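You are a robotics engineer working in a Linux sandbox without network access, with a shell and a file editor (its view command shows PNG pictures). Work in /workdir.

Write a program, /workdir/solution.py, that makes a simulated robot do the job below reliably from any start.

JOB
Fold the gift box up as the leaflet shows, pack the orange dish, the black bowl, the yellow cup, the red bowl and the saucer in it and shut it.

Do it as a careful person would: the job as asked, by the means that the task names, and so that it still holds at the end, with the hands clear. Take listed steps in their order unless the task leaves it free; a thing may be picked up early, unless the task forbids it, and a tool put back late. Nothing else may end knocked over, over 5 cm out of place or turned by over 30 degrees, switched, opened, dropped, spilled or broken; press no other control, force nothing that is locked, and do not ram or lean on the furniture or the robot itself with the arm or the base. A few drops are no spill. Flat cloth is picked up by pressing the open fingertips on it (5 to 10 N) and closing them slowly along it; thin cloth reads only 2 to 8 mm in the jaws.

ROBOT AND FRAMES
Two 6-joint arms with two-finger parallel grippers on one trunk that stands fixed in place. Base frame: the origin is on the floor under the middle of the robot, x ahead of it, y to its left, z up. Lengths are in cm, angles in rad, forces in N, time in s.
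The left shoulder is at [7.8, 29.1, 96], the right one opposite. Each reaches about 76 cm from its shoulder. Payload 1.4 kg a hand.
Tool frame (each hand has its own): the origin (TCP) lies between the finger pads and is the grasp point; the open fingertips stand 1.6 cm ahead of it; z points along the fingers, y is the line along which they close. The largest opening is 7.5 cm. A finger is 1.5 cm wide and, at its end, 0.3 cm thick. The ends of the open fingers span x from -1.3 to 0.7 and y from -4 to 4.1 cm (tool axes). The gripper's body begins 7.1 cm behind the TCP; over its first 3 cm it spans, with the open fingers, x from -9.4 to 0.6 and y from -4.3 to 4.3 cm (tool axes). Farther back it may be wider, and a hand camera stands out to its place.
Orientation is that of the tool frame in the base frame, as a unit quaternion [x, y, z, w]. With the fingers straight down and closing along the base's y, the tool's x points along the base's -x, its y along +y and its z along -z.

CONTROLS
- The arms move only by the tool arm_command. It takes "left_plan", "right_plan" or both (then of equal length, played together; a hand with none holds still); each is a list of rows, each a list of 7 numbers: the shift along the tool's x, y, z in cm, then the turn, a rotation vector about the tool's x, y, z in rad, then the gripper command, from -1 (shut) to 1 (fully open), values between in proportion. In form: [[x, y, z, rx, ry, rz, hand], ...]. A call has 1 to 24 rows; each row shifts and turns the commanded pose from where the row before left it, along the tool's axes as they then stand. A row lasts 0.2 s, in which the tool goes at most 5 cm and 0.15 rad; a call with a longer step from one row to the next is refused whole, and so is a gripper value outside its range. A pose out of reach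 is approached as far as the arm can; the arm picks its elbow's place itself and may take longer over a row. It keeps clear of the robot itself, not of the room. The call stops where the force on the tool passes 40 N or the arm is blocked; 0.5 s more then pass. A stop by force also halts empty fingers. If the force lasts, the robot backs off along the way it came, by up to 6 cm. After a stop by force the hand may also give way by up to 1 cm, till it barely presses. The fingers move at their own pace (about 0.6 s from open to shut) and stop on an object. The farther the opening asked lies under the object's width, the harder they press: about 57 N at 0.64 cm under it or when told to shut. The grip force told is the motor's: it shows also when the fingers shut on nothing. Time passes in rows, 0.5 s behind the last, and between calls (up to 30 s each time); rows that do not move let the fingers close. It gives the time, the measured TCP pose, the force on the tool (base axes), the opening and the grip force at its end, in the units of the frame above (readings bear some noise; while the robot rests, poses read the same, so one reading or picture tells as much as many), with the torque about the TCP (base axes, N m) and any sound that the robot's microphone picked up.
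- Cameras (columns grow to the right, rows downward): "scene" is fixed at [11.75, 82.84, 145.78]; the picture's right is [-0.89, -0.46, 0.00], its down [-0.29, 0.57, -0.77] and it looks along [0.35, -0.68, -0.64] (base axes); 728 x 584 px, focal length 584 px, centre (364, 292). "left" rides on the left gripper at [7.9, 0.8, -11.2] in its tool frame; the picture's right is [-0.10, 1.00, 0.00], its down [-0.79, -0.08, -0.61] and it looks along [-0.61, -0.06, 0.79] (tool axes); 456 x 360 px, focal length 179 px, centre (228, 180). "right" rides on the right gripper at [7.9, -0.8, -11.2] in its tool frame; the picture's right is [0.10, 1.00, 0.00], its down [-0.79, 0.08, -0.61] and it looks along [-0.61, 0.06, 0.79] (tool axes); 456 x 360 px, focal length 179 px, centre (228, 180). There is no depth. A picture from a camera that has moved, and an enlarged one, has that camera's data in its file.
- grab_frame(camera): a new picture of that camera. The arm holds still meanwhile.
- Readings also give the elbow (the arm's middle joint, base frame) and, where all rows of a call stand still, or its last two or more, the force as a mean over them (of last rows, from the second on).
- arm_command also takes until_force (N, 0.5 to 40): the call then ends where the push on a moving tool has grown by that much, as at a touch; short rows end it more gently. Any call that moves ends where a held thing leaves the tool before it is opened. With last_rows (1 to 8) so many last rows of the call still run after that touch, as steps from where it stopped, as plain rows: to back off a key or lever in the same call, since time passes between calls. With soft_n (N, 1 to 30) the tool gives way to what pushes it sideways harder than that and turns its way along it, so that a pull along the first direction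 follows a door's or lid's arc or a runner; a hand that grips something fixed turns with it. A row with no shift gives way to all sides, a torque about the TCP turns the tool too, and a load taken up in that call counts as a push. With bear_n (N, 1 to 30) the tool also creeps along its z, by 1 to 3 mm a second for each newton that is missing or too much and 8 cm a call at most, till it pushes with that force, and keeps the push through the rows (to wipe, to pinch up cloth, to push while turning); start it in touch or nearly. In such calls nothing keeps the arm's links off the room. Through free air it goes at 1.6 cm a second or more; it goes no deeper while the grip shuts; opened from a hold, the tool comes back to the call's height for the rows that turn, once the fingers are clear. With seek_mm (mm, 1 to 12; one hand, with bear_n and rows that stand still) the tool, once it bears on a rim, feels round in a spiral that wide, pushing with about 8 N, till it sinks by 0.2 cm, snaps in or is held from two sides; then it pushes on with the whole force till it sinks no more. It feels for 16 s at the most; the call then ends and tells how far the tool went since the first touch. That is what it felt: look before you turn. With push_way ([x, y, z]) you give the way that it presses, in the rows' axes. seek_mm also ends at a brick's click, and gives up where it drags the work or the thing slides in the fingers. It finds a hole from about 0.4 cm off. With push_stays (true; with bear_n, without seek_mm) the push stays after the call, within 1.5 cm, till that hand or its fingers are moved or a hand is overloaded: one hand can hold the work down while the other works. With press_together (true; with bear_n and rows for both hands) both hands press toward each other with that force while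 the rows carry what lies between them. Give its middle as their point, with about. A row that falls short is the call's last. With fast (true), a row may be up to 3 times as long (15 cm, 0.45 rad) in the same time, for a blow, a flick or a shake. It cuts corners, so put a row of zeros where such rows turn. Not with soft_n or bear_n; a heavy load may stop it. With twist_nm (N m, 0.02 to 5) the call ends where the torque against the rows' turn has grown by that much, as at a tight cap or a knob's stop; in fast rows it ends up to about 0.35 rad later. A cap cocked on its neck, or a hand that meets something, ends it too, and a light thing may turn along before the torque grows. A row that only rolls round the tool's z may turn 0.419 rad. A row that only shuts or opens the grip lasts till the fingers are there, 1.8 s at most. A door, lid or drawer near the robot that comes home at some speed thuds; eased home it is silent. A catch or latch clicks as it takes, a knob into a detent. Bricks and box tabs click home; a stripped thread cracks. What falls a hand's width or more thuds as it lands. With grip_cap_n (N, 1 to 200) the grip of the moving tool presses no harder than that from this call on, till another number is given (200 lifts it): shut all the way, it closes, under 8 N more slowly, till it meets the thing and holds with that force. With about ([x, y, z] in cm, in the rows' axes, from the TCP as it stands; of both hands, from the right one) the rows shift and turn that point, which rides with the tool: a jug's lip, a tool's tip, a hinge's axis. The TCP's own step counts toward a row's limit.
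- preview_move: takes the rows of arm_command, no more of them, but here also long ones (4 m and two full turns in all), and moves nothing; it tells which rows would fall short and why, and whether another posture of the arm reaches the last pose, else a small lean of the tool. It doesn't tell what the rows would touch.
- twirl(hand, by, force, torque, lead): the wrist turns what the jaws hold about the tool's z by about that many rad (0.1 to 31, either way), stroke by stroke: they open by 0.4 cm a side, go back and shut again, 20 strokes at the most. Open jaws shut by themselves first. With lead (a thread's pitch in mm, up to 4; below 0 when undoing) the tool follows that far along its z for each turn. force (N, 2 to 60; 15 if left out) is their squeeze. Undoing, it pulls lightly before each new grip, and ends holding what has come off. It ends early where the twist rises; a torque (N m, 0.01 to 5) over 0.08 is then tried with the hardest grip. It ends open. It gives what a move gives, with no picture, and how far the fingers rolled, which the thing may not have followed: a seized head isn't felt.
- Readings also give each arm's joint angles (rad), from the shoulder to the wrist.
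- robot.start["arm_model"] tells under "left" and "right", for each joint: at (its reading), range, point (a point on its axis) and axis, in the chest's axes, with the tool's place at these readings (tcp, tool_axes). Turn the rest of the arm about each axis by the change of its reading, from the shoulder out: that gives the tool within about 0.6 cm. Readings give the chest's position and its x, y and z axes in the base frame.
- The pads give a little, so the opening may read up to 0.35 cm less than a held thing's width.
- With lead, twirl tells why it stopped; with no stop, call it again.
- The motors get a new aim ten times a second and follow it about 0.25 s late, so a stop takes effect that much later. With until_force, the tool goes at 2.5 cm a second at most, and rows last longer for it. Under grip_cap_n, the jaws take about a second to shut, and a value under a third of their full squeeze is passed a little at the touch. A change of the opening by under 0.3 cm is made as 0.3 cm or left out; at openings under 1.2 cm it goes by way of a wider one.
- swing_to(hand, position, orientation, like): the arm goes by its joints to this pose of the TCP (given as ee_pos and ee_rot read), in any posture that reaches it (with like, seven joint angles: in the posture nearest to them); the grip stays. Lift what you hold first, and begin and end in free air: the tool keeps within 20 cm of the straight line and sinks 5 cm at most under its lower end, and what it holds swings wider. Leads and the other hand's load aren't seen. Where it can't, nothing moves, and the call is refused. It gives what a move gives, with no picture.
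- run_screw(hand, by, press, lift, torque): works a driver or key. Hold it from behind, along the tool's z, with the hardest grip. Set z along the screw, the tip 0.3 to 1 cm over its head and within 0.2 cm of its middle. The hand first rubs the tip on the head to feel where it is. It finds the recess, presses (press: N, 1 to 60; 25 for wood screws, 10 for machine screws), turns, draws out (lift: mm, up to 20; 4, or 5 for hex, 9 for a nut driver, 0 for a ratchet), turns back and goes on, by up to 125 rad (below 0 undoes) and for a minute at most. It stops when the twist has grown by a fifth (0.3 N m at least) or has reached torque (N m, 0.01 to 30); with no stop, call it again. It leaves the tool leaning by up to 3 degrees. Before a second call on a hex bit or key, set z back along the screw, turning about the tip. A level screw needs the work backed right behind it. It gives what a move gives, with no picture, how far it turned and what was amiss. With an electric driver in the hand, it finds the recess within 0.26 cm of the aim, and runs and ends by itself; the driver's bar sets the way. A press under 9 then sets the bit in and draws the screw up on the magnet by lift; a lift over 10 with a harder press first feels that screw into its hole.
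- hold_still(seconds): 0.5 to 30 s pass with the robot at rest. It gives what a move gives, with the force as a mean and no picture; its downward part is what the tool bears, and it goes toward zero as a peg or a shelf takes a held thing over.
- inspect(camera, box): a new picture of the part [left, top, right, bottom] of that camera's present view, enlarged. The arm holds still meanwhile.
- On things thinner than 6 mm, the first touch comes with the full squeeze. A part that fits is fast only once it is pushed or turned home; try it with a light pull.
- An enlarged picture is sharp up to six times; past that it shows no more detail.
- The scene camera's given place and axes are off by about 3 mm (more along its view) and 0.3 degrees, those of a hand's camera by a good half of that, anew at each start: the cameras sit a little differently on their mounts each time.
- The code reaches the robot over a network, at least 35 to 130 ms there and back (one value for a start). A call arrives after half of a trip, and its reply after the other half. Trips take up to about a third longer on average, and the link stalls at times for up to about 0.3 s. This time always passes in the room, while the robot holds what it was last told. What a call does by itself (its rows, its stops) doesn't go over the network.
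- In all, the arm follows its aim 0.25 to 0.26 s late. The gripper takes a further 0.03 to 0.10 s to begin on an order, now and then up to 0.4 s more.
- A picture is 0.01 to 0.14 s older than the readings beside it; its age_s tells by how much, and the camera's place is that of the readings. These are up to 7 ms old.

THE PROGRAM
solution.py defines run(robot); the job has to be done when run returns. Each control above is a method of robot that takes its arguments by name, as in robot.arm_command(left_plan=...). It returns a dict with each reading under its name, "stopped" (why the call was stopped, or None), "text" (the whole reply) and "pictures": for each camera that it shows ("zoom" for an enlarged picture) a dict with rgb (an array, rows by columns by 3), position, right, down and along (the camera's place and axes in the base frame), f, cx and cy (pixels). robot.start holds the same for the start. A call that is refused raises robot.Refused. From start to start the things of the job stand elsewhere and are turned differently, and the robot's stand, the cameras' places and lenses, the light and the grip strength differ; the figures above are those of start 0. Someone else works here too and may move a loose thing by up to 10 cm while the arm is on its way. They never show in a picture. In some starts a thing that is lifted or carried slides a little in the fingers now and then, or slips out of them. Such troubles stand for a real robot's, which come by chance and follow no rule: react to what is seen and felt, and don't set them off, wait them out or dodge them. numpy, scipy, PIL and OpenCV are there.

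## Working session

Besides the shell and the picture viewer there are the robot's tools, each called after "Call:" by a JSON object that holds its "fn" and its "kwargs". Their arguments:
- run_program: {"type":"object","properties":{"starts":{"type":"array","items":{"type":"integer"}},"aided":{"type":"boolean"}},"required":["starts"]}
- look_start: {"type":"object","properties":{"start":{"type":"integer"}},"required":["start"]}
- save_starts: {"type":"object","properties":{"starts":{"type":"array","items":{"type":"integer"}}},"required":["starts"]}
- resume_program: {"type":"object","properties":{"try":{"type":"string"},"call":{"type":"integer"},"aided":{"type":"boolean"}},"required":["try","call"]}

Start 0 reads:
t: 0.0
left_ee_pos: [29.8, 14.96, 102.25]
left_ee_rot: [0.001, 1.0, -0.007, 0.001]
left_wrist_force: [-0.2, 0.0, -0.7]
left_moment: [-0.01, 0.03, -0.04]
left_opening: 7.49
left_grasp_force: 0.0
left_joint angles: [0.483, 0.187, 0.0, 1.45, 1.496, 1.559, 0.482]
left_elbow: [12.11, 26.81, 121.91]
right_ee_pos: [27.47, -44.53, 100.2]
right_ee_rot: [0.003, 1.0, -0.008, -0.004]
right_wrist_force: [0.5, 0.5, 0.6]
right_moment: [-0.04, 0.02, -0.01]
right_opening: 7.49
right_grasp_force: 0.0
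right_joint angles: [-0.503, 0.096, 0.0, 1.639, 1.407, 1.59, -0.497]
right_elbow: [10.01, -32.21, 122.3]
chest position: [0.0, 0.0, 95.99]
chest axes: [[1.0, -0.0002, 0.0], [0.0002, 1.0, 0.0], [0.0, 0.0, 1.0]]
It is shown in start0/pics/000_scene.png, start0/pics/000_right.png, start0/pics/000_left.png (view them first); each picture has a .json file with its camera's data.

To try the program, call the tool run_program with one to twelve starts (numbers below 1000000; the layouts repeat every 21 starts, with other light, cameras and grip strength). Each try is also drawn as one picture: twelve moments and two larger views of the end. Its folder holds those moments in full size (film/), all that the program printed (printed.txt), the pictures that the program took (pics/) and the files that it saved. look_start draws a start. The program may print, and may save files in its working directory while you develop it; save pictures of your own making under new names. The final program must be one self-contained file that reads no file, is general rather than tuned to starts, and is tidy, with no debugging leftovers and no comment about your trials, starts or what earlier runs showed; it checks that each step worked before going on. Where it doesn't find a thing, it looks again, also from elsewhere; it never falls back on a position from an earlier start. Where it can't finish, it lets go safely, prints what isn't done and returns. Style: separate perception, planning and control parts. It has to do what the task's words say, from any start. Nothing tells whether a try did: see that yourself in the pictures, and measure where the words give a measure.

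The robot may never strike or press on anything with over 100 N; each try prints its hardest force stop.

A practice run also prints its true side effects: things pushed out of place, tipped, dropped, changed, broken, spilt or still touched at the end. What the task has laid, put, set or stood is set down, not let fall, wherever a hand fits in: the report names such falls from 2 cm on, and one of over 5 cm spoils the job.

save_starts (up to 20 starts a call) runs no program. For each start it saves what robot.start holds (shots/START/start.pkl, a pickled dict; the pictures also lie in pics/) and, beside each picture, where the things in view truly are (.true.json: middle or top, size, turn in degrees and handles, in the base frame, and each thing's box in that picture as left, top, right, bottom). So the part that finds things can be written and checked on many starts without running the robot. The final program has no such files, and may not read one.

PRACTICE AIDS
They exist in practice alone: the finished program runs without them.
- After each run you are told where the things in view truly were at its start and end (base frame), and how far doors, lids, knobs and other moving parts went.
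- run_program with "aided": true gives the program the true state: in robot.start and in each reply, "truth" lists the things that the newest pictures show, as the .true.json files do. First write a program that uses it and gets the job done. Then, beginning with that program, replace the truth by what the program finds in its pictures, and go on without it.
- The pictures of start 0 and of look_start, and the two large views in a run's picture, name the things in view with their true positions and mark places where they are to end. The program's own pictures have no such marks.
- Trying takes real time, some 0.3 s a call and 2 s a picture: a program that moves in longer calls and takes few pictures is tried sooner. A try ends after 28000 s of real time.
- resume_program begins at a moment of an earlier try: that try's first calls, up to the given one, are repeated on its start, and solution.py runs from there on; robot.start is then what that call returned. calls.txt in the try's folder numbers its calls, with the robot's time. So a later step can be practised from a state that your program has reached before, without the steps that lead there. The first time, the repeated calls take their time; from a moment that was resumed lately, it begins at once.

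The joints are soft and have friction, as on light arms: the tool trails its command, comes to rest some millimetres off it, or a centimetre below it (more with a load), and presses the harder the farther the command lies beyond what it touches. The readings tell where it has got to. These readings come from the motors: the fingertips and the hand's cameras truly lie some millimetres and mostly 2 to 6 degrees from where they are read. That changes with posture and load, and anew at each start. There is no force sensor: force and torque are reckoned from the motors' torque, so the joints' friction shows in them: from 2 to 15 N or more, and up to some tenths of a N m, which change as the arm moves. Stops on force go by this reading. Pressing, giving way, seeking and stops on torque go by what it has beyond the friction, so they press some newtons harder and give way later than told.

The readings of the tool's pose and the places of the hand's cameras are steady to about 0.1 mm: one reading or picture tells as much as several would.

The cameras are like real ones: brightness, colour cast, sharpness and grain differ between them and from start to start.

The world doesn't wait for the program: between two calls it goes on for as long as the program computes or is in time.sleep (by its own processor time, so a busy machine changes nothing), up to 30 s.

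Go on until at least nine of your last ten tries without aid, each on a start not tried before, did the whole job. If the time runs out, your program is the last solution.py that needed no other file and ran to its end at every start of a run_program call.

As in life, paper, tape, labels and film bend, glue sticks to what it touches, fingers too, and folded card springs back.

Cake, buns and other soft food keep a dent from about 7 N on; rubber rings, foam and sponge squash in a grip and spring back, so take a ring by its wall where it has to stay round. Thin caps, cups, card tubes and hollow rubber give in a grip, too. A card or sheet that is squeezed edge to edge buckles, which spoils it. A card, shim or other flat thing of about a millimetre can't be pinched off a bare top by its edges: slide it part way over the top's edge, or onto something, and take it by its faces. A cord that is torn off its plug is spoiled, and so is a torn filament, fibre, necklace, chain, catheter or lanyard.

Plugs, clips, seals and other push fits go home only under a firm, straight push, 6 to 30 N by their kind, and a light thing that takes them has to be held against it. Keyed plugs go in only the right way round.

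```bash
cd /workdir && ls -laR . | head -50 && cat start0/pics/*.json | head -150; nproc; free -g; python3 -V
```

```text
.:
total 16
drwxr-xr-x  4 agent agent 4096 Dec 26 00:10 .
drwxr-xr-x 22 root  root  4096 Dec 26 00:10 ..
drwxr-xr-x  2 agent agent 4096 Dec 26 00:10 pics
drwxr-xr-x  3 agent agent 4096 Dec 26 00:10 start0

./pics:
total 8
drwxr-xr-x 2 agent agent 4096 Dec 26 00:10 .
drwxr-xr-x 4 agent agent 4096 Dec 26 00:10 ..

./start0:
total 12
drwxr-xr-x 3 agent agent 4096 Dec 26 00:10 .
drwxr-xr-x 4 agent agent 4096 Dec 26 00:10 ..
drwxr-xr-x 2 agent agent 4096 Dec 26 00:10 pics

./start0/pics:
total 1020
drwxr-xr-x 2 agent agent   4096 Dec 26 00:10 .
drwxr-xr-x 3 agent agent   4096 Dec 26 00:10 ..
-rw-r--r-- 1 agent agent    196 Jan  1  1970 000_left.json
-rw-r--r-- 1 agent agent 213898 Jan  1  1970 000_left.png
-rw-r--r-- 1 agent agent    196 Jan  1  1970 000_right.json
-rw-r--r-- 1 agent agent 251578 Jan  1  1970 000_right.png
-rw-r--r-- 1 agent agent    196 Jan  1  1970 000_scene.json
-rw-r--r-- 1 agent agent 549200 Jan  1  1970 000_scene.png
{"position": [21.94, 15.92, 113.52], "right": [0.0989, 0.995, -0.0164], "down": [0.7854, -0.0679, 0.6152], "along": [0.611, -0.0738, -0.7881], "f": 179.0, "cx": 228.0, "cy": 180.0, "age_s": 0.052}{"position": [19.64, -45.06, 111.57], "right": [-0.0921, 0.9956, -0.018], "down": [0.7926, 0.0842, 0.604], "along": [0.6028, 0.0414, -0.7968], "f": 179.0, "cx": 228.0, "cy": 180.0, "age_s": 0.036}{"position": [11.75, 82.84, 145.78], "right": [-0.888, -0.4598, 0.0], "down": [-0.2949, 0.5695, -0.7673], "along": [0.3528, -0.6814, -0.6413], "f": 584.2, "cx": 364.0, "cy": 292.0, "age_s": 0.031}2
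               total        used        free      shared  buff/cache   available
Mem:               3           0           3           0           0           3
Swap:              0           0           0
Python 3.13.15
```

View /workdir/start0/pics/000_scene.png

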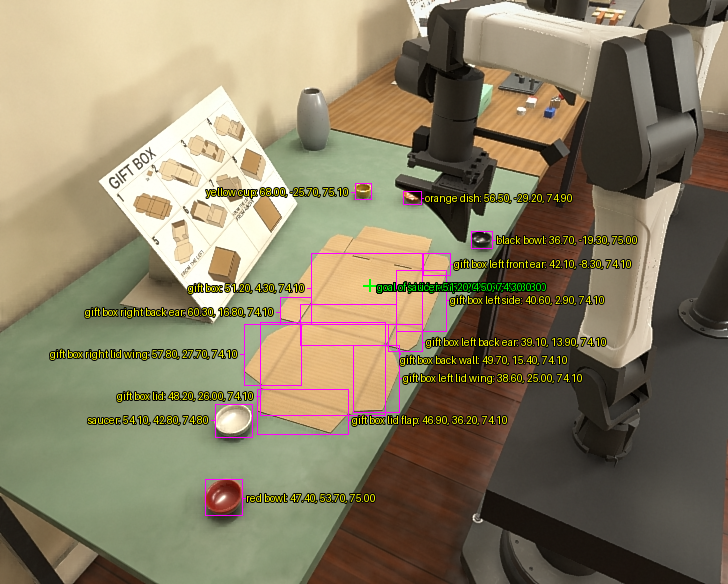

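View /workdir/start0/pics/000_right.png

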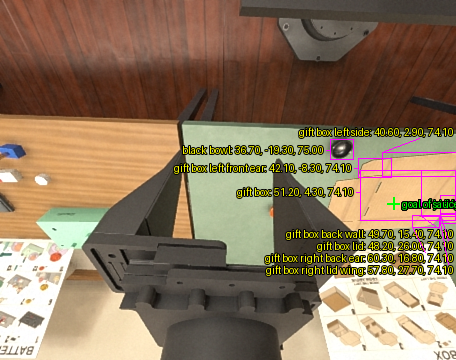

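View /workdir/start0/pics/000_left.png

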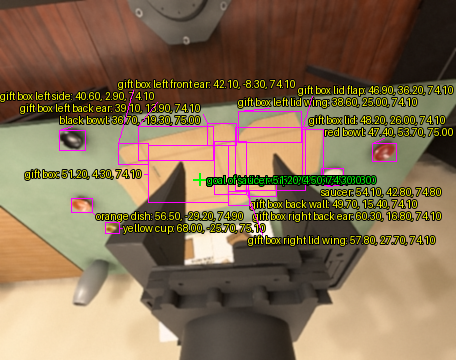

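Call:
{"fn": "save_starts", "kwargs": {"starts": [0,1,2,3,4,5,6,7,8,9,10,11,12,13,14,15,16,17,18,19]}}

```text
shots/0: start.pkl, pics/000_scene.true.json, pics/000_right.true.json, pics/000_left.true.json
shots/1: start.pkl, pics/000_scene.true.json, pics/000_right.true.json, pics/000_left.true.json
shots/2: start.pkl, pics/000_scene.true.json, pics/000_right.true.json, pics/000_left.true.json
shots/3: start.pkl, pics/000_scene.true.json, pics/000_right.true.json, pics/000_left.true.json
shots/4: start.pkl, pics/000_scene.true.json, pics/000_right.true.json, pics/000_left.true.json
shots/5: start.pkl, pics/000_scene.true.json, pics/000_right.true.json, pics/000_left.true.json
shots/6: start.pkl, pics/000_scene.true.json, pics/000_right.true.json, pics/000_left.true.json
shots/7: start.pkl, pics/000_scene.true.json, pics/000_right.true.json, pics/000_left.true.json
shots/8: start.pkl, pics/000_scene.true.json, pics/000_right.true.json, pics/000_left.true.json
shots/9: start.pkl, pics/000_scene.true.json, pics/000_right.true.json, pics/000_left.true.json
shots/10: start.pkl, pics/000_scene.true.json, pics/000_right.true.json, pics/000_left.true.json
shots/11: start.pkl, pics/000_scene.true.json, pics/000_right.true.json, pics/000_left.true.json
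shots/12: start.pkl, pics/000_scene.true.json, pics/000_right.true.json, pics/000_left.true.json
shots/13: start.pkl, pics/000_scene.true.json, pics/000_right.true.json, pics/000_left.true.json
shots/14: start.pkl, pics/000_scene.true.json, pics/000_right.true.json, pics/000_left.true.json
shots/15: start.pkl, pics/000_scene.true.json, pics/000_right.true.json, pics/000_left.true.json
shots/16: start.pkl, pics/000_scene.true.json, pics/000_right.true.json, pics/000_left.true.json
shots/17: start.pkl, pics/000_scene.true.json, pics/000_right.true.json, pics/000_left.true.json
shots/18: start.pkl, pics/000_scene.true.json, pics/000_right.true.json, pics/000_left.true.json
shots/19: start.pkl, pics/000_scene.true.json, pics/000_right.true.json, pics/000_left.true.json
```

```bash
cd /workdir && ls shots/0 shots/0/pics; cat shots/0/pics/000_scene.true.json; echo; python3 -c "
import pickle
d=pickle.load(open('shots/0/start.pkl','rb'))
for k,v in d.items():
    if k=='pictures':
        for c,p in v.items(): print(c,{a:(b if a!='rgb' else b.shape) for a,b in p.items()})
    else: print(k,':',v)
"; pip list 2>/dev/null
```

```text
shots/0:
pics
start.pkl

shots/0/pics:
000_left.json
000_left.png
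000_left.true.json
000_right.json
000_right.png
000_right.true.json
000_scene.json
000_scene.png
000_scene.true.json
{"time_s": 0.0, "things": [{"name": "gift box", "centre": [51.2, 4.3, 74.1], "size": [16.3, 17.3, 0.3], "yaw": 8.0, "tilt": 0, "foot_top_z": [74.0, 74.3], "box": [311, 253, 422, 324]}, {"name": "orange dish", "centre": [56.5, -29.2, 74.9], "size": [5.0, 5.0, 1.9], "yaw": -166.0, "tilt": 0, "foot_top_z": [74.0, 75.9], "box": [403, 191, 421, 204]}, {"name": "gift box inside", "top": [51.2, 4.5, 74.3], "size": [13.6, 13.6], "yaw": 8.0}, {"name": "black bowl", "centre": [36.7, -19.3, 75.0], "size": [4.4, 4.4, 2.0], "yaw": -70.0, "tilt": 0, "foot_top_z": [74.0, 76.0], "box": [471, 231, 492, 248]}, {"name": "yellow cup", "centre": [68.0, -25.7, 75.1], "size": [4.0, 4.0, 2.2], "yaw": -158.0, "tilt": 0, "foot_top_z": [74.0, 76.2], "box": [355, 183, 371, 199]}, {"name": "red bowl", "centre": [47.4, 53.7, 75.0], "size": [4.8, 4.8, 2.0], "yaw": -51.0, "tilt": 0, "foot_top_z": [74.0, 76.0], "box": [205, 479, 242, 515]}, {"name": "saucer", "centre": [54.1, 42.8, 74.8], "size": [5.4, 5.4, 1.6], "yaw": 88.0, "tilt": 0, "foot_top_z": [74.0, 75.6], "box": [215, 404, 252, 437]}, {"name": "gift box left back ear", "centre": [39.1, 13.9, 74.1], "handles": [[39.8, 16.2, 74.1]], "moves": "turns", "axis": [0.99, 0.13, 0.0], "pivot": [39.4, 11.1, 74.1], "now": 0.0, "shut_open": [90.0, 0.0], "box": [388, 324, 422, 351]}, {"name": "gift box left lid wing", "centre": [38.6, 25.0, 74.1], "handles": [[36.9, 26.0, 74.1]], "moves": "turns", "axis": [-0.13, 0.99, 0.0], "pivot": [40.6, 25.0, 74.1], "now": 0.0, "shut_open": [90.0, 0.0], "box": [353, 345, 399, 412]}, {"name": "gift box left side", "centre": [40.6, 2.9, 74.1], "moves": "turns", "axis": [-0.13, 0.99, 0.0], "pivot": [43.1, 3.2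, 74.1], "now": -0.0, "shut_open": [90.0, 0.0], "box": [396, 270, 446, 331]}, {"name": "gift box back wall", "centre": [49.7, 15.4, 74.1], "moves": "turns", "axis": [0.99, 0.13, 0.0], "pivot": [50.0, 12.9, 74.1], "now": -0.0, "shut_open": [90.0, 0.0], "box": [300, 304, 396, 345]}, {"name": "gift box lid", "centre": [48.2, 26.0, 74.1], "moves": "turns", "axis": [0.99, 0.13, 0.0], "pivot": [49.3, 17.9, 74.1], "now": 0.0, "shut_open": [90.0, 0.0], "box": [260, 322, 385, 415]}, {"name": "gift box left front ear", "centre": [42.1, -8.3, 74.1], "handles": [[43.4, -10.4, 74.1]], "moves": "turns", "axis": [-0.99, -0.13, 0.0], "pivot": [41.6, -5.4, 74.1], "now": -0.0, "shut_open": [90.0, 0.0], "box": [423, 253, 450, 275]}, {"name": "gift box lid flap", "centre": [46.9, 36.2, 74.1], "handles": [[46.7, 37.5, 74.1]], "moves": "turns", "axis": [0.99, 0.13, 0.0], "pivot": [47.1, 34.1, 74.1], "now": 0.0, "shut_open": [90.0, 0.0], "box": [257, 389, 348, 434]}, {"name": "gift box right back ear", "centre": [60.3, 16.8, 74.1], "handles": [[59.6, 18.9, 74.1]], "moves": "turns", "axis": [0.99, 0.13, 0.0], "pivot": [60.7, 14.0, 74.1], "now": 0.0, "shut_open": [90.0, 0.0], "box": [280, 297, 311, 324]}, {"name": "gift box right lid wing", "centre": [57.8, 27.7, 74.1], "handles": [[59.1, 29.0, 74.1]], "moves": "turns", "axis": [0.13, -0.99, 0.0], "pivot": [55.9, 27.1, 74.1], "now": 0.0, "shut_open": [90.0, 0.0], "box": [244, 324, 301, 385]}]}
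stopped : None
text : t: 0.0
left_ee_pos: [29.8, 14.96, 102.25]
left_ee_rot: [0.001, 1.0, -0.007, 0.001]
left_wrist_force: [-0.2, 0.0, -0.7]
left_moment: [-0.01, 0.03, -0.04]
left_opening: 7.49
left_grasp_force: 0.0
left_joint angles: [0.483, 0.187, 0.0, 1.45, 1.496, 1.559, 0.482]
left_elbow: [12.11, 26.81, 121.91]
right_ee_pos: [27.47, -44.53, 100.2]
right_ee_rot: [0.003, 1.0, -0.008, -0.004]
right_wrist_force: [0.5, 0.5, 0.6]
right_moment: [-0.04, 0.02, -0.01]
right_opening: 7.49
right_grasp_force: 0.0
right_joint angles: [-0.503, 0.096, 0.0, 1.639, 1.407, 1.59, -0.497]
right_elbow: [10.01, -32.21, 122.3]
chest position: [0.0, 0.0, 95.99]
chest axes: [[1.0, -0.0002, 0.0], [0.0002, 1.0, 0.0], [0.0, 0.0, 1.0]]
t : 0.0
left_ee_pos : [29.8, 14.96, 102.25]
left_ee_rot : [0.001, 1.0, -0.007, 0.001]
left_wrist_force : [-0.2, 0.0, -0.7]
left_moment : [-0.01, 0.03, -0.04]
left_opening : 7.49
left_grasp_force : 0.0
left_joint angles : [0.483, 0.187, 0.0, 1.45, 1.496, 1.559, 0.482]
left_elbow : [12.11, 26.81, 121.91]
right_ee_pos : [27.47, -44.53, 100.2]
right_ee_rot : [0.003, 1.0, -0.008, -0.004]
right_wrist_force : [0.5, 0.5, 0.6]
right_moment : [-0.04, 0.02, -0.01]
right_opening : 7.49
right_grasp_force : 0.0
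right_joint angles : [-0.503, 0.096, 0.0, 1.639, 1.407, 1.59, -0.497]
right_elbow : [10.01, -32.21, 122.3]
chest position : [0.0, 0.0, 95.99]
chest axes : [[1.0, -0.0002, 0.0], [0.0002, 1.0, 0.0], [0.0, 0.0, 1.0]]
scene {'position': array([ 11.75,  82.84, 145.78]), 'right': array([-0.888 , -0.4598,  0.    ]), 'down': array([-0.2949,  0.5695, -0.7673]), 'along': array([ 0.3528, -0.6814, -0.6413]), 'f': 584.2, 'cx': 364.0, 'cy': 292.0, 'age_s': 0.031, 'rgb': (584, 728, 3)}
right {'position': array([ 19.64, -45.06, 111.57]), 'right': array([-0.0921,  0.9956, -0.018 ]), 'down': array([0.7926, 0.0842, 0.604 ]), 'along': array([ 0.6028,  0.0414, -0.7968]), 'f': 179.0, 'cx': 228.0, 'cy': 180.0, 'age_s': 0.036, 'rgb': (360, 456, 3)}
left {'position': array([ 21.94,  15.92, 113.52]), 'right': array([ 0.0989,  0.995 , -0.0164]), 'down': array([ 0.7854, -0.0679,  0.6152]), 'along': array([ 0.611 , -0.0738, -0.7881]), 'f': 179.0, 'cx': 228.0, 'cy': 180.0, 'age_s': 0.052, 'rgb': (360, 456, 3)}
arm_model : {'left': {'at': [0.48346, 0.18692, 0.0, 1.45072, 1.49557, 1.55893, 0.48223], 'range': [[-2.58309, 3.01942], [-1.53589, 2.05949], [0.0, 0.0], [0.03491, 3.05433], [-1.53589, 1.53589], [0.03491, 3.10669], [-2.05949, 2.05949]], 'point': [[6.0, 30.0, -4.09], [7.77, 29.07, 0.0], [7.77, 29.07, 0.0], [12.11, 26.79, 25.94], [34.11, 15.24, 30.29], [37.66, 13.37, 22.92], [34.17, 15.16, 19.36]], 'axis': [[0.0, 0.0, -1.0], [0.4649, 0.8854, 0.0], [0.0, 0.0, 0.0], [0.4649, 0.8854, 0.0], [0.4649, 0.8854, 0.0], [0.8854, -0.4648, 0.0084], [-0.0019, 0.0144, 0.9999]], 'slides': [False, False, False, False, False, False, False], 'tcp': [29.8, 14.98, 6.25], 'tool_axes': [[-1.0, 0.0013, -0.002], [0.0013, 0.9999, -0.0144], [0.0019, -0.0144, -0.9999]]}, 'right': {'at': [-0.50196, 0.09564, 0.0, 1.63956, 1.40621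, 1.58965, -0.49672], 'range': [[-2.58309, 3.01942], [-1.53589, 2.05949], [0.0, 0.0], [0.03491, 3.05433], [-1.53589, 1.53589], [0.03491, 3.10669], [-2.05949, 2.05949]], 'point': [[6.0, -30.0, -4.09], [7.75, -30.96, 0.0], [7.75, -30.96, 0.0], [9.97, -32.17, 26.28], [32.01, -44.28, 28.19], [35.48, -46.18, 20.79], [31.98, -44.34, 17.26]], 'axis': [[0.0, 0.0, 1.0], [0.4812, 0.8766, 0.0], [0.0, 0.0, 0.0], [0.4812, 0.8766, 0.0], [0.4812, 0.8766, 0.0], [-0.8766, 0.4812, -0.0001], [-0.0089, -0.0165, -0.9998]], 'slides': [False, False, False, False, False, False, False], 'tcp': [27.46, -44.53, 4.2], 'tool_axes': [[-0.9999, 0.0054, 0.0089], [0.0053, 0.9999, -0.0165], [-0.0089, -0.0165, -0.9998]]}}
```

Call:
{"fn": "save_starts", "kwargs": {"starts": [20,21,22,23,24,25,26,27,28,29,30,31,32,33,34,35,36,37,38,39]}}

```text
shots/20: start.pkl, pics/000_scene.true.json, pics/000_right.true.json, pics/000_left.true.json
shots/21: start.pkl, pics/000_scene.true.json, pics/000_right.true.json, pics/000_left.true.json
shots/22: start.pkl, pics/000_scene.true.json, pics/000_right.true.json, pics/000_left.true.json
shots/23: start.pkl, pics/000_scene.true.json, pics/000_right.true.json, pics/000_left.true.json
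shots/24: start.pkl, pics/000_scene.true.json, pics/000_right.true.json, pics/000_left.true.json
shots/25: start.pkl, pics/000_scene.true.json, pics/000_right.true.json, pics/000_left.true.json
shots/26: start.pkl, pics/000_scene.true.json, pics/000_right.true.json, pics/000_left.true.json
shots/27: start.pkl, pics/000_scene.true.json, pics/000_right.true.json, pics/000_left.true.json
shots/28: start.pkl, pics/000_scene.true.json, pics/000_right.true.json, pics/000_left.true.json
shots/29: start.pkl, pics/000_scene.true.json, pics/000_right.true.json, pics/000_left.true.json
shots/30: start.pkl, pics/000_scene.true.json, pics/000_right.true.json, pics/000_left.true.json
shots/31: start.pkl, pics/000_scene.true.json, pics/000_right.true.json, pics/000_left.true.json
shots/32: start.pkl, pics/000_scene.true.json, pics/000_right.true.json, pics/000_left.true.json
shots/33: start.pkl, pics/000_scene.true.json, pics/000_right.true.json, pics/000_left.true.json
shots/34: start.pkl, pics/000_scene.true.json, pics/000_right.true.json, pics/000_left.true.json
shots/35: start.pkl, pics/000_scene.true.json, pics/000_right.true.json, pics/000_left.true.json
shots/36: start.pkl, pics/000_scene.true.json, pics/000_right.true.json, pics/000_left.true.json
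shots/37: start.pkl, pics/000_scene.true.json, pics/000_right.true.json, pics/000_left.true.json
shots/38: start.pkl, pics/000_scene.true.json, pics/000_right.true.json, pics/000_left.true.json
shots/39: start.pkl, pics/000_scene.true.json, pics/000_right.true.json, pics/000_left.true.json
```

```bash
cd /workdir && mkdir -p tmp && python3 -c "
from PIL import Image
import numpy as np
for g in range(2):
    W=Image.new('RGB',(728*3//1,584*2))
    ims=[Image.open(f'shots/{i}/pics/000_scene.png') for i in range(g*6,g*6+6)]
    for k,im in enumerate(ims): W.paste(im,((k%3)*728,(k//3)*584))
    W.save(f'tmp/m{g}.png')
import json
for i in range(40):
    t=json.load(open(f'shots/{i}/pics/000_scene.true.json'))['things']
    print(i,[(x['name'],x.get('centre',x.get('top')),x.get('size'),x.get('yaw')) for x in t if 'moves' not in x and 'inside' not in x['name']])
"; cat > solution.py <<'E'
from PIL import Image
def run(robot):
    r=robot.inspect(camera="scene", box=[95,80,305,325])
    Image.fromarray(r['pictures']['zoom']['rgb']).save('leaf.png')
    print(r['pictures']['zoom']['rgb'].shape)
    print({k:v for k,v in r['pictures']['zoom'].items() if k!='rgb'})
    for b in ([100,80,220,200],[180,80,300,200],[110,160,230,280],[180,160,300,280],[160,220,260,320],[240,220,460,440],[310,215,460,335],[240,315,400,440]):
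        r=robot.inspect(camera="scene", box=b)
        print(r['pictures']['zoom']['rgb'].shape)
    print(r.get('truth'))
E
```

```text
0 [('gift box', [51.2, 4.3, 74.1], [16.3, 17.3, 0.3], 8.0), ('orange dish', [56.5, -29.2, 74.9], [5.0, 5.0, 1.9], -166.0), ('black bowl', [36.7, -19.3, 75.0], [4.4, 4.4, 2.0], -70.0), ('yellow cup', [68.0, -25.7, 75.1], [4.0, 4.0, 2.2], -158.0), ('red bowl', [47.4, 53.7, 75.0], [4.8, 4.8, 2.0], -51.0), ('saucer', [54.1, 42.8, 74.8], [5.4, 5.4, 1.6], 88.0)]
1 [('gift box', [46.9, 8.1, 74.1], [16.3, 17.3, 0.3], -1.0), ('orange dish', [35.5, -24.7, 74.9], [5.0, 5.0, 1.9], -146.0), ('black bowl', [45.4, -35.2, 75.0], [4.4, 4.4, 2.0], -136.0), ('yellow cup', [57.2, -22.0, 75.1], [4.0, 4.0, 2.2], -6.0), ('red bowl', [43.4, 53.2, 75.0], [4.8, 4.8, 2.0], -4.0), ('saucer', [29.4, 41.1, 74.8], [5.4, 5.4, 1.6], 9.0)]
2 [('gift box', [39.8, -2.5, 74.1], [16.3, 17.3, 0.3], -11.0), ('orange dish', [46.9, -36.1, 74.9], [5.0, 5.0, 1.9], -170.0), ('black bowl', [63.8, -36.8, 75.0], [4.4, 4.4, 2.0], 124.0), ('yellow cup', [27.1, -25.5, 75.1], [4.0, 4.0, 2.2], 179.0), ('red bowl', [28.5, 29.6, 75.0], [4.8, 4.8, 2.0], -149.0), ('saucer', [35.8, 41.3, 74.8], [5.4, 5.4, 1.6], -178.0)]
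3 [('gift box', [51.2, -5.4, 74.1], [16.3, 17.3, 0.3], 6.0), ('orange dish', [52.8, -40.8, 74.9], [5.0, 5.0, 1.9], -31.0), ('black bowl', [50.3, -32.0, 75.0], [4.4, 4.4, 2.0], -169.0), ('yellow cup', [30.9, -13.8, 75.1], [4.0, 4.0, 2.2], 87.0), ('red bowl', [32.6, 15.7, 75.0], [4.8, 4.8, 2.0], 92.0), ('saucer', [62.0, 33.7, 74.8], [5.4, 5.4, 1.6], 16.0)]
4 [('gift box', [44.7, -2.4, 74.1], [16.3, 17.3, 0.3], -14.0), ('orange dish', [52.4, -34.6, 74.9], [5.0, 5.0, 1.9], -89.0), ('black bowl', [60.9, -31.2, 75.0], [4.4, 4.4, 2.0], 56.0), ('yellow cup', [39.5, -29.2, 75.1], [4.0, 4.0, 2.2], -43.0), ('red bowl', [43.8, 39.5, 75.0], [4.8, 4.8, 2.0], -51.0), ('saucer', [34.6, 34.2, 74.8], [5.4, 5.4, 1.6], -95.0)]
5 [('gift box', [29.5, -4.0, 74.1], [16.3, 17.3, 0.3], 22.0), ('orange dish', [48.4, -44.5, 74.9], [5.0, 5.0, 1.9], 110.0), ('black bowl', [39.1, -26.2, 75.0], [4.4, 4.4, 2.0], 80.0), ('yellow cup', [58.6, -30.3, 75.1], [4.0, 4.0, 2.2], 22.0), ('red bowl', [28.2, 33.3, 75.0], [4.8, 4.8, 2.0], 31.0), ('saucer', [47.9, 40.2, 74.8], [5.4, 5.4, 1.6], 143.0)]
6 [('gift box', [49.6, -12.3, 74.1], [16.3, 17.3, 0.3], 6.0), ('orange dish', [48.2, -51.4, 74.9], [5.0, 5.0, 1.9], 179.0), ('black bowl', [56.9, -45.1, 75.0], [4.4, 4.4, 2.0], 69.0), ('yellow cup', [36.5, -35.9, 75.1], [4.0, 4.0, 2.2], 105.0), ('red bowl', [28.5, 8.3, 75.0], [4.8, 4.8, 2.0], -114.0), ('saucer', [48.0, 30.5, 74.8], [5.4, 5.4, 1.6], 84.0)]
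7 [('gift box', [47.8, -10.0, 74.1], [16.3, 17.3, 0.3], -12.0), ('orange dish', [39.1, -42.6, 74.9], [5.0, 5.0, 1.9], -115.0), ('black bowl', [55.9, -36.4, 75.0], [4.4, 4.4, 2.0], 75.0), ('yellow cup', [67.1, -33.5, 75.1], [4.0, 4.0, 2.2], -34.0), ('red bowl', [43.3, 27.8, 75.0], [4.8, 4.8, 2.0], -89.0), ('saucer', [57.6, 35.1, 74.8], [5.4, 5.4, 1.6], 13.0)]
8 [('gift box', [47.9, 3.6, 74.1], [16.3, 17.3, 0.3], 33.0), ('orange dish', [68.1, -32.1, 74.9], [5.0, 5.0, 1.9], 121.0), ('black bowl', [45.6, -24.2, 75.0], [4.4, 4.4, 2.0], -145.0), ('yellow cup', [35.0, -19.4, 75.1], [4.0, 4.0, 2.2], -64.0), ('red bowl', [52.1, 50.8, 75.0], [4.8, 4.8, 2.0], 72.0), ('saucer', [54.7, 30.7, 74.8], [5.4, 5.4, 1.6], 99.0)]
9 [('gift box', [43.9, -7.2, 74.1], [16.3, 17.3, 0.3], 12.0), ('orange dish', [53.6, -37.1, 74.9], [5.0, 5.0, 1.9], -129.0), ('black bowl', [34.3, -36.7, 75.0], [4.4, 4.4, 2.0], 159.0), ('yellow cup', [57.1, -29.7, 75.1], [4.0, 4.0, 2.2], -83.0), ('red bowl', [39.4, 33.4, 75.0], [4.8, 4.8, 2.0], -132.0), ('saucer', [40.1, 48.9, 74.8], [5.4, 5.4, 1.6], -29.0)]
10 [('gift box', [40.1, -16.2, 74.1], [16.3, 17.3, 0.3], 5.0), ('orange dish', [41.8, -42.2, 74.9], [5.0, 5.0, 1.9], -41.0), ('black bowl', [30.1, -39.9, 75.0], [4.4, 4.4, 2.0], -173.0), ('yellow cup', [54.6, -53.0, 75.1], [4.0, 4.0, 2.2], 9.0), ('red bowl', [59.4, 13.5, 75.0], [4.8, 4.8, 2.0], -95.0), ('saucer', [48.7, 35.3, 74.8], [5.4, 5.4, 1.6], -85.0)]
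11 [('gift box', [51.8, -9.2, 74.1], [16.3, 17.3, 0.3], 19.0), ('orange dish', [48.4, -34.7, 74.9], [5.0, 5.0, 1.9], 5.0), ('black bowl', [72.3, -36.2, 75.0], [4.4, 4.4, 2.0], 138.0), ('yellow cup', [60.5, -34.8, 75.1], [4.0, 4.0, 2.2], 158.0), ('red bowl', [57.8, 27.0, 75.0], [4.8, 4.8, 2.0], 52.0), ('saucer', [75.0, 30.9, 74.8], [5.4, 5.4, 1.6], 150.0)]
12 [('gift box', [29.0, -5.3, 74.1], [16.3, 17.3, 0.3], -2.0), ('orange dish', [53.2, -29.3, 74.9], [5.0, 5.0, 1.9], 68.0), ('black bowl', [50.5, -42.7, 75.0], [4.4, 4.4, 2.0], -93.0), ('yellow cup', [29.2, -35.4, 75.1], [4.0, 4.0, 2.2], -56.0), ('red bowl', [24.3, 41.3, 75.0], [4.8, 4.8, 2.0], -146.0), ('saucer', [43.3, 30.5, 74.8], [5.4, 5.4, 1.6], -75.0)]
13 [('gift box', [46.7, -8.6, 74.1], [16.3, 17.3, 0.3], 11.0), ('orange dish', [40.8, -37.9, 74.9], [5.0, 5.0, 1.9], -76.0), ('black bowl', [31.0, -29.6, 75.0], [4.4, 4.4, 2.0], 138.0), ('yellow cup', [72.0, -30.0, 75.1], [4.0, 4.0, 2.2], 108.0), ('red bowl', [31.2, 30.7, 75.0], [4.8, 4.8, 2.0], 173.0), ('saucer', [65.3, 42.0, 74.8], [5.4, 5.4, 1.6], -60.0)]
14 [('gift box', [48.1, -16.5, 74.1], [16.3, 17.3, 0.3], -15.0), ('orange dish', [37.0, -42.9, 74.9], [5.0, 5.0, 1.9], 39.0), ('black bowl', [43.7, -51.9, 75.0], [4.4, 4.4, 2.0], 136.0), ('yellow cup', [45.1, -41.3, 75.1], [4.0, 4.0, 2.2], -38.0), ('red bowl', [59.2, 31.5, 75.0], [4.8, 4.8, 2.0], -141.0), ('saucer', [36.8, 18.1, 74.8], [5.4, 5.4, 1.6], -75.0)]
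15 [('gift box', [49.4, -4.7, 74.1], [16.3, 17.3, 0.3], 7.0), ('orange dish', [45.8, -30.5, 74.9], [5.0, 5.0, 1.9], -124.0), ('black bowl', [72.3, -35.3, 75.0], [4.4, 4.4, 2.0], 88.0), ('yellow cup', [44.6, -38.6, 75.1], [4.0, 4.0, 2.2], -158.0), ('red bowl', [54.9, 39.7, 75.0], [4.8, 4.8, 2.0], -21.0), ('saucer', [42.3, 36.7, 74.8], [5.4, 5.4, 1.6], -15.0)]
16 [('gift box', [41.8, -14.6, 74.1], [16.3, 17.3, 0.3], -4.0), ('orange dish', [28.5, -40.2, 74.9], [5.0, 5.0, 1.9], -94.0), ('black bowl', [37.1, -46.5, 75.0], [4.4, 4.4, 2.0], -145.0), ('yellow cup', [53.4, -38.6, 75.1], [4.0, 4.0, 2.2], 91.0), ('red bowl', [23.5, 6.7, 75.0], [4.8, 4.8, 2.0], -155.0), ('saucer', [53.0, 27.8, 74.8], [5.4, 5.4, 1.6], 16.0)]
17 [('gift box', [50.0, -9.0, 74.1], [16.3, 17.3, 0.3], -16.0), ('orange dish', [50.1, -37.1, 74.9], [5.0, 5.0, 1.9], 125.0), ('black bowl', [33.1, -26.4, 75.0], [4.4, 4.4, 2.0], -53.0), ('yellow cup', [35.6, -45.6, 75.1], [4.0, 4.0, 2.2], 33.0), ('red bowl', [45.7, 41.7, 75.0], [4.8, 4.8, 2.0], 123.0), ('saucer', [47.7, 28.5, 74.8], [5.4, 5.4, 1.6], 4.0)]
18 [('gift box', [51.8, 2.6, 74.1], [16.3, 17.3, 0.3], 25.0), ('orange dish', [36.8, -24.2, 74.9], [5.0, 5.0, 1.9], -56.0), ('black bowl', [47.6, -36.3, 75.0], [4.4, 4.4, 2.0], -155.0), ('yellow cup', [69.4, -21.4, 75.1], [4.0, 4.0, 2.2], 77.0), ('red bowl', [44.4, 44.8, 75.0], [4.8, 4.8, 2.0], -105.0), ('saucer', [52.5, 40.9, 74.8], [5.4, 5.4, 1.6], -20.0)]
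19 [('gift box', [45.2, -1.8, 74.1], [16.3, 17.3, 0.3], -13.0), ('orange dish', [45.8, -41.7, 74.9], [5.0, 5.0, 1.9], 12.0), ('black bowl', [33.7, -37.7, 75.0], [4.4, 4.4, 2.0], 100.0), ('yellow cup', [58.1, -26.2, 75.1], [4.0, 4.0, 2.2], -155.0), ('red bowl', [54.4, 43.5, 75.0], [4.8, 4.8, 2.0], 47.0), ('saucer', [68.8, 35.5, 74.8], [5.4, 5.4, 1.6], -156.0)]
20 [('gift box', [46.8, -17.4, 74.1], [16.3, 17.3, 0.3], -2.0), ('orange dish', [75.3, -35.7, 74.9], [5.0, 5.0, 1.9], 9.0), ('black bowl', [34.2, -36.4, 75.0], [4.4, 4.4, 2.0], -179.0), ('yellow cup', [52.1, -46.9, 75.1], [4.0, 4.0, 2.2], -98.0), ('red bowl', [36.0, 28.9, 75.0], [4.8, 4.8, 2.0], 97.0), ('saucer', [49.0, 27.6, 74.8], [5.4, 5.4, 1.6], 159.0)]
21 [('gift box', [51.2, 4.3, 74.1], [16.3, 17.3, 0.3], 8.0), ('orange dish', [56.5, -29.2, 74.9], [5.0, 5.0, 1.9], -166.0), ('black bowl', [36.7, -19.3, 75.0], [4.4, 4.4, 2.0], -70.0), ('yellow cup', [68.0, -25.7, 75.1], [4.0, 4.0, 2.2], -158.0), ('red bowl', [47.4, 53.7, 75.0], [4.8, 4.8, 2.0], -51.0), ('saucer', [54.1, 42.8, 74.8], [5.4, 5.4, 1.6], 88.0)]
22 [('gift box', [46.9, 8.1, 74.1], [16.3, 17.3, 0.3], -1.0), ('orange dish', [35.5, -24.7, 74.9], [5.0, 5.0, 1.9], -146.0), ('black bowl', [45.4, -35.2, 75.0], [4.4, 4.4, 2.0], -136.0), ('yellow cup', [57.2, -22.0, 75.1], [4.0, 4.0, 2.2], -6.0), ('red bowl', [43.4, 53.2, 75.0], [4.8, 4.8, 2.0], -4.0), ('saucer', [29.4, 41.1, 74.8], [5.4, 5.4, 1.6], 9.0)]
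23 [('gift box', [39.8, -2.5, 74.1], [16.3, 17.3, 0.3], -11.0), ('orange dish', [46.9, -36.1, 74.9], [5.0, 5.0, 1.9], -170.0), ('black bowl', [63.8, -36.8, 75.0], [4.4, 4.4, 2.0], 124.0), ('yellow cup', [27.1, -25.5, 75.1], [4.0, 4.0, 2.2], 179.0), ('red bowl', [28.5, 29.6, 75.0], [4.8, 4.8, 2.0], -149.0), ('saucer', [35.8, 41.3, 74.8], [5.4, 5.4, 1.6], -178.0)]
24 [('gift box', [51.2, -5.4, 74.1], [16.3, 17.3, 0.3], 6.0), ('orange dish', [52.8, -40.8, 74.9], [5.0, 5.0, 1.9], -31.0), ('black bowl', [50.3, -32.0, 75.0], [4.4, 4.4, 2.0], -169.0), ('yellow cup', [30.9, -13.8, 75.1], [4.0, 4.0, 2.2], 87.0), ('red bowl', [32.6, 15.7, 75.0], [4.8, 4.8, 2.0], 92.0), ('saucer', [62.0, 33.7, 74.8], [5.4, 5.4, 1.6], 16.0)]
25 [('gift box', [44.7, -2.4, 74.1], [16.3, 17.3, 0.3], -14.0), ('orange dish', [52.4, -34.6, 74.9], [5.0, 5.0, 1.9], -89.0), ('black bowl', [60.9, -31.2, 75.0], [4.4, 4.4, 2.0], 56.0), ('yellow cup', [39.5, -29.2, 75.1], [4.0, 4.0, 2.2], -43.0), ('red bowl', [43.8, 39.5, 75.0], [4.8, 4.8, 2.0], -51.0), ('saucer', [34.6, 34.2, 74.8], [5.4, 5.4, 1.6], -95.0)]
26 [('gift box', [29.5, -4.0, 74.1], [16.3, 17.3, 0.3], 22.0), ('orange dish', [48.4, -44.5, 74.9], [5.0, 5.0, 1.9], 110.0), ('black bowl', [39.1, -26.2, 75.0], [4.4, 4.4, 2.0], 80.0), ('yellow cup', [58.6, -30.3, 75.1], [4.0, 4.0, 2.2], 22.0), ('red bowl', [28.2, 33.3, 75.0], [4.8, 4.8, 2.0], 31.0), ('saucer', [47.9, 40.2, 74.8], [5.4, 5.4, 1.6], 143.0)]
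27 [('gift box', [49.6, -12.3, 74.1], [16.3, 17.3, 0.3], 6.0), ('orange dish', [48.2, -51.4, 74.9], [5.0, 5.0, 1.9], 179.0), ('black bowl', [56.9, -45.1, 75.0], [4.4, 4.4, 2.0], 69.0), ('yellow cup', [36.5, -35.9, 75.1], [4.0, 4.0, 2.2], 105.0), ('red bowl', [28.5, 8.3, 75.0], [4.8, 4.8, 2.0], -114.0), ('saucer', [48.0, 30.5, 74.8], [5.4, 5.4, 1.6], 84.0)]
28 [('gift box', [47.8, -10.0, 74.1], [16.3, 17.3, 0.3], -12.0), ('orange dish', [39.1, -42.6, 74.9], [5.0, 5.0, 1.9], -115.0), ('yellow cup', [67.1, -33.5, 75.1], [4.0, 4.0, 2.2], -34.0), ('red bowl', [43.3, 27.8, 75.0], [4.8, 4.8, 2.0], -89.0), ('saucer', [57.6, 35.1, 74.8], [5.4, 5.4, 1.6], 13.0)]
29 [('gift box', [47.9, 3.6, 74.1], [16.3, 17.3, 0.3], 33.0), ('orange dish', [68.1, -32.1, 74.9], [5.0, 5.0, 1.9], 121.0), ('black bowl', [45.6, -24.2, 75.0], [4.4, 4.4, 2.0], -145.0), ('yellow cup', [35.0, -19.4, 75.1], [4.0, 4.0, 2.2], -64.0), ('red bowl', [52.1, 50.8, 75.0], [4.8, 4.8, 2.0], 72.0), ('saucer', [54.7, 30.7, 74.8], [5.4, 5.4, 1.6], 99.0)]
30 [('gift box', [43.9, -7.2, 74.1], [16.3, 17.3, 0.3], 12.0), ('orange dish', [53.6, -37.1, 74.9], [5.0, 5.0, 1.9], -129.0), ('black bowl', [34.3, -36.7, 75.0], [4.4, 4.4, 2.0], 159.0), ('yellow cup', [57.1, -29.7, 75.1], [4.0, 4.0, 2.2], -83.0), ('red bowl', [39.4, 33.4, 75.0], [4.8, 4.8, 2.0], -132.0), ('saucer', [40.1, 48.9, 74.8], [5.4, 5.4, 1.6], -29.0)]
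31 [('gift box', [40.1, -16.2, 74.1], [16.3, 17.3, 0.3], 5.0), ('orange dish', [41.8, -42.2, 74.9], [5.0, 5.0, 1.9], -41.0), ('black bowl', [30.1, -39.9, 75.0], [4.4, 4.4, 2.0], -173.0), ('yellow cup', [54.6, -53.0, 75.1], [4.0, 4.0, 2.2], 9.0), ('red bowl', [59.4, 13.5, 75.0], [4.8, 4.8, 2.0], -95.0), ('saucer', [48.7, 35.3, 74.8], [5.4, 5.4, 1.6], -85.0)]
32 [('gift box', [51.8, -9.2, 74.1], [16.3, 17.3, 0.3], 19.0), ('orange dish', [48.4, -34.7, 74.9], [5.0, 5.0, 1.9], 5.0), ('black bowl', [72.3, -36.2, 75.0], [4.4, 4.4, 2.0], 138.0), ('yellow cup', [60.5, -34.8, 75.1], [4.0, 4.0, 2.2], 158.0), ('red bowl', [57.8, 27.0, 75.0], [4.8, 4.8, 2.0], 52.0), ('saucer', [75.0, 30.9, 74.8], [5.4, 5.4, 1.6], 150.0)]
33 [('gift box', [29.0, -5.3, 74.1], [16.3, 17.3, 0.3], -2.0), ('orange dish', [53.2, -29.3, 74.9], [5.0, 5.0, 1.9], 68.0), ('black bowl', [50.5, -42.7, 75.0], [4.4, 4.4, 2.0], -93.0), ('yellow cup', [29.2, -35.4, 75.1], [4.0, 4.0, 2.2], -56.0), ('red bowl', [24.3, 41.3, 75.0], [4.8, 4.8, 2.0], -146.0), ('saucer', [43.3, 30.5, 74.8], [5.4, 5.4, 1.6], -75.0), ('green wheel cover', [44.5, -90.0, 77.5], [19.0, 12.0, 7.0], -88.0)]
34 [('gift box', [46.7, -8.6, 74.1], [16.3, 17.3, 0.3], 11.0), ('orange dish', [40.8, -37.9, 74.9], [5.0, 5.0, 1.9], -76.0), ('black bowl', [31.0, -29.6, 75.0], [4.4, 4.4, 2.0], 138.0), ('yellow cup', [72.0, -30.0, 75.1], [4.0, 4.0, 2.2], 108.0), ('red bowl', [31.2, 30.7, 75.0], [4.8, 4.8, 2.0], 173.0), ('saucer', [65.3, 42.0, 74.8], [5.4, 5.4, 1.6], -60.0)]
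35 [('gift box', [48.1, -16.6, 74.1], [16.3, 17.3, 0.3], -16.0), ('orange dish', [37.0, -42.9, 74.9], [5.0, 5.0, 1.9], 39.0), ('black bowl', [43.7, -51.9, 75.0], [4.4, 4.4, 2.0], 136.0), ('yellow cup', [45.1, -41.3, 75.1], [4.0, 4.0, 2.2], -38.0), ('red bowl', [59.2, 31.5, 75.0], [4.8, 4.8, 2.0], -141.0), ('saucer', [36.8, 18.1, 74.8], [5.4, 5.4, 1.6], -75.0)]
36 [('gift box', [49.4, -4.7, 74.1], [16.3, 17.3, 0.3], 7.0), ('orange dish', [45.8, -30.5, 74.9], [5.0, 5.0, 1.9], -124.0), ('black bowl', [72.3, -35.3, 75.0], [4.4, 4.4, 2.0], 88.0), ('yellow cup', [44.6, -38.6, 75.1], [4.0, 4.0, 2.2], -158.0), ('red bowl', [54.9, 39.7, 75.0], [4.8, 4.8, 2.0], -21.0), ('saucer', [42.3, 36.7, 74.8], [5.4, 5.4, 1.6], -15.0)]
37 [('gift box', [41.8, -14.6, 74.1], [16.3, 17.3, 0.3], -4.0), ('orange dish', [28.5, -40.2, 74.9], [5.0, 5.0, 1.9], -94.0), ('black bowl', [37.1, -46.5, 75.0], [4.4, 4.4, 2.0], -145.0), ('yellow cup', [53.4, -38.6, 75.1], [4.0, 4.0, 2.2], 91.0), ('red bowl', [23.5, 6.7, 75.0], [4.8, 4.8, 2.0], -155.0), ('saucer', [53.0, 27.8, 74.8], [5.4, 5.4, 1.6], 16.0)]
38 [('gift box', [50.0, -9.0, 74.1], [16.3, 17.3, 0.3], -16.0), ('orange dish', [50.1, -37.1, 74.9], [5.0, 5.0, 1.9], 125.0), ('black bowl', [33.1, -26.4, 75.0], [4.4, 4.4, 2.0], -53.0), ('yellow cup', [35.6, -45.6, 75.1], [4.0, 4.0, 2.2], 33.0), ('red bowl', [45.7, 41.7, 75.0], [4.8, 4.8, 2.0], 123.0), ('saucer', [47.7, 28.5, 74.8], [5.4, 5.4, 1.6], 4.0)]
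39 [('gift box', [51.8, 2.6, 74.1], [16.3, 17.3, 0.3], 25.0), ('orange dish', [36.8, -24.2, 74.9], [5.0, 5.0, 1.9], -56.0), ('black bowl', [47.6, -36.3, 75.0], [4.4, 4.4, 2.0], -155.0), ('yellow cup', [69.4, -21.4, 75.1], [4.0, 4.0, 2.2], 77.0), ('red bowl', [44.4, 44.8, 75.0], [4.8, 4.8, 2.0], -105.0), ('saucer', [52.5, 40.9, 74.8], [5.4, 5.4, 1.6], -20.0)]
```

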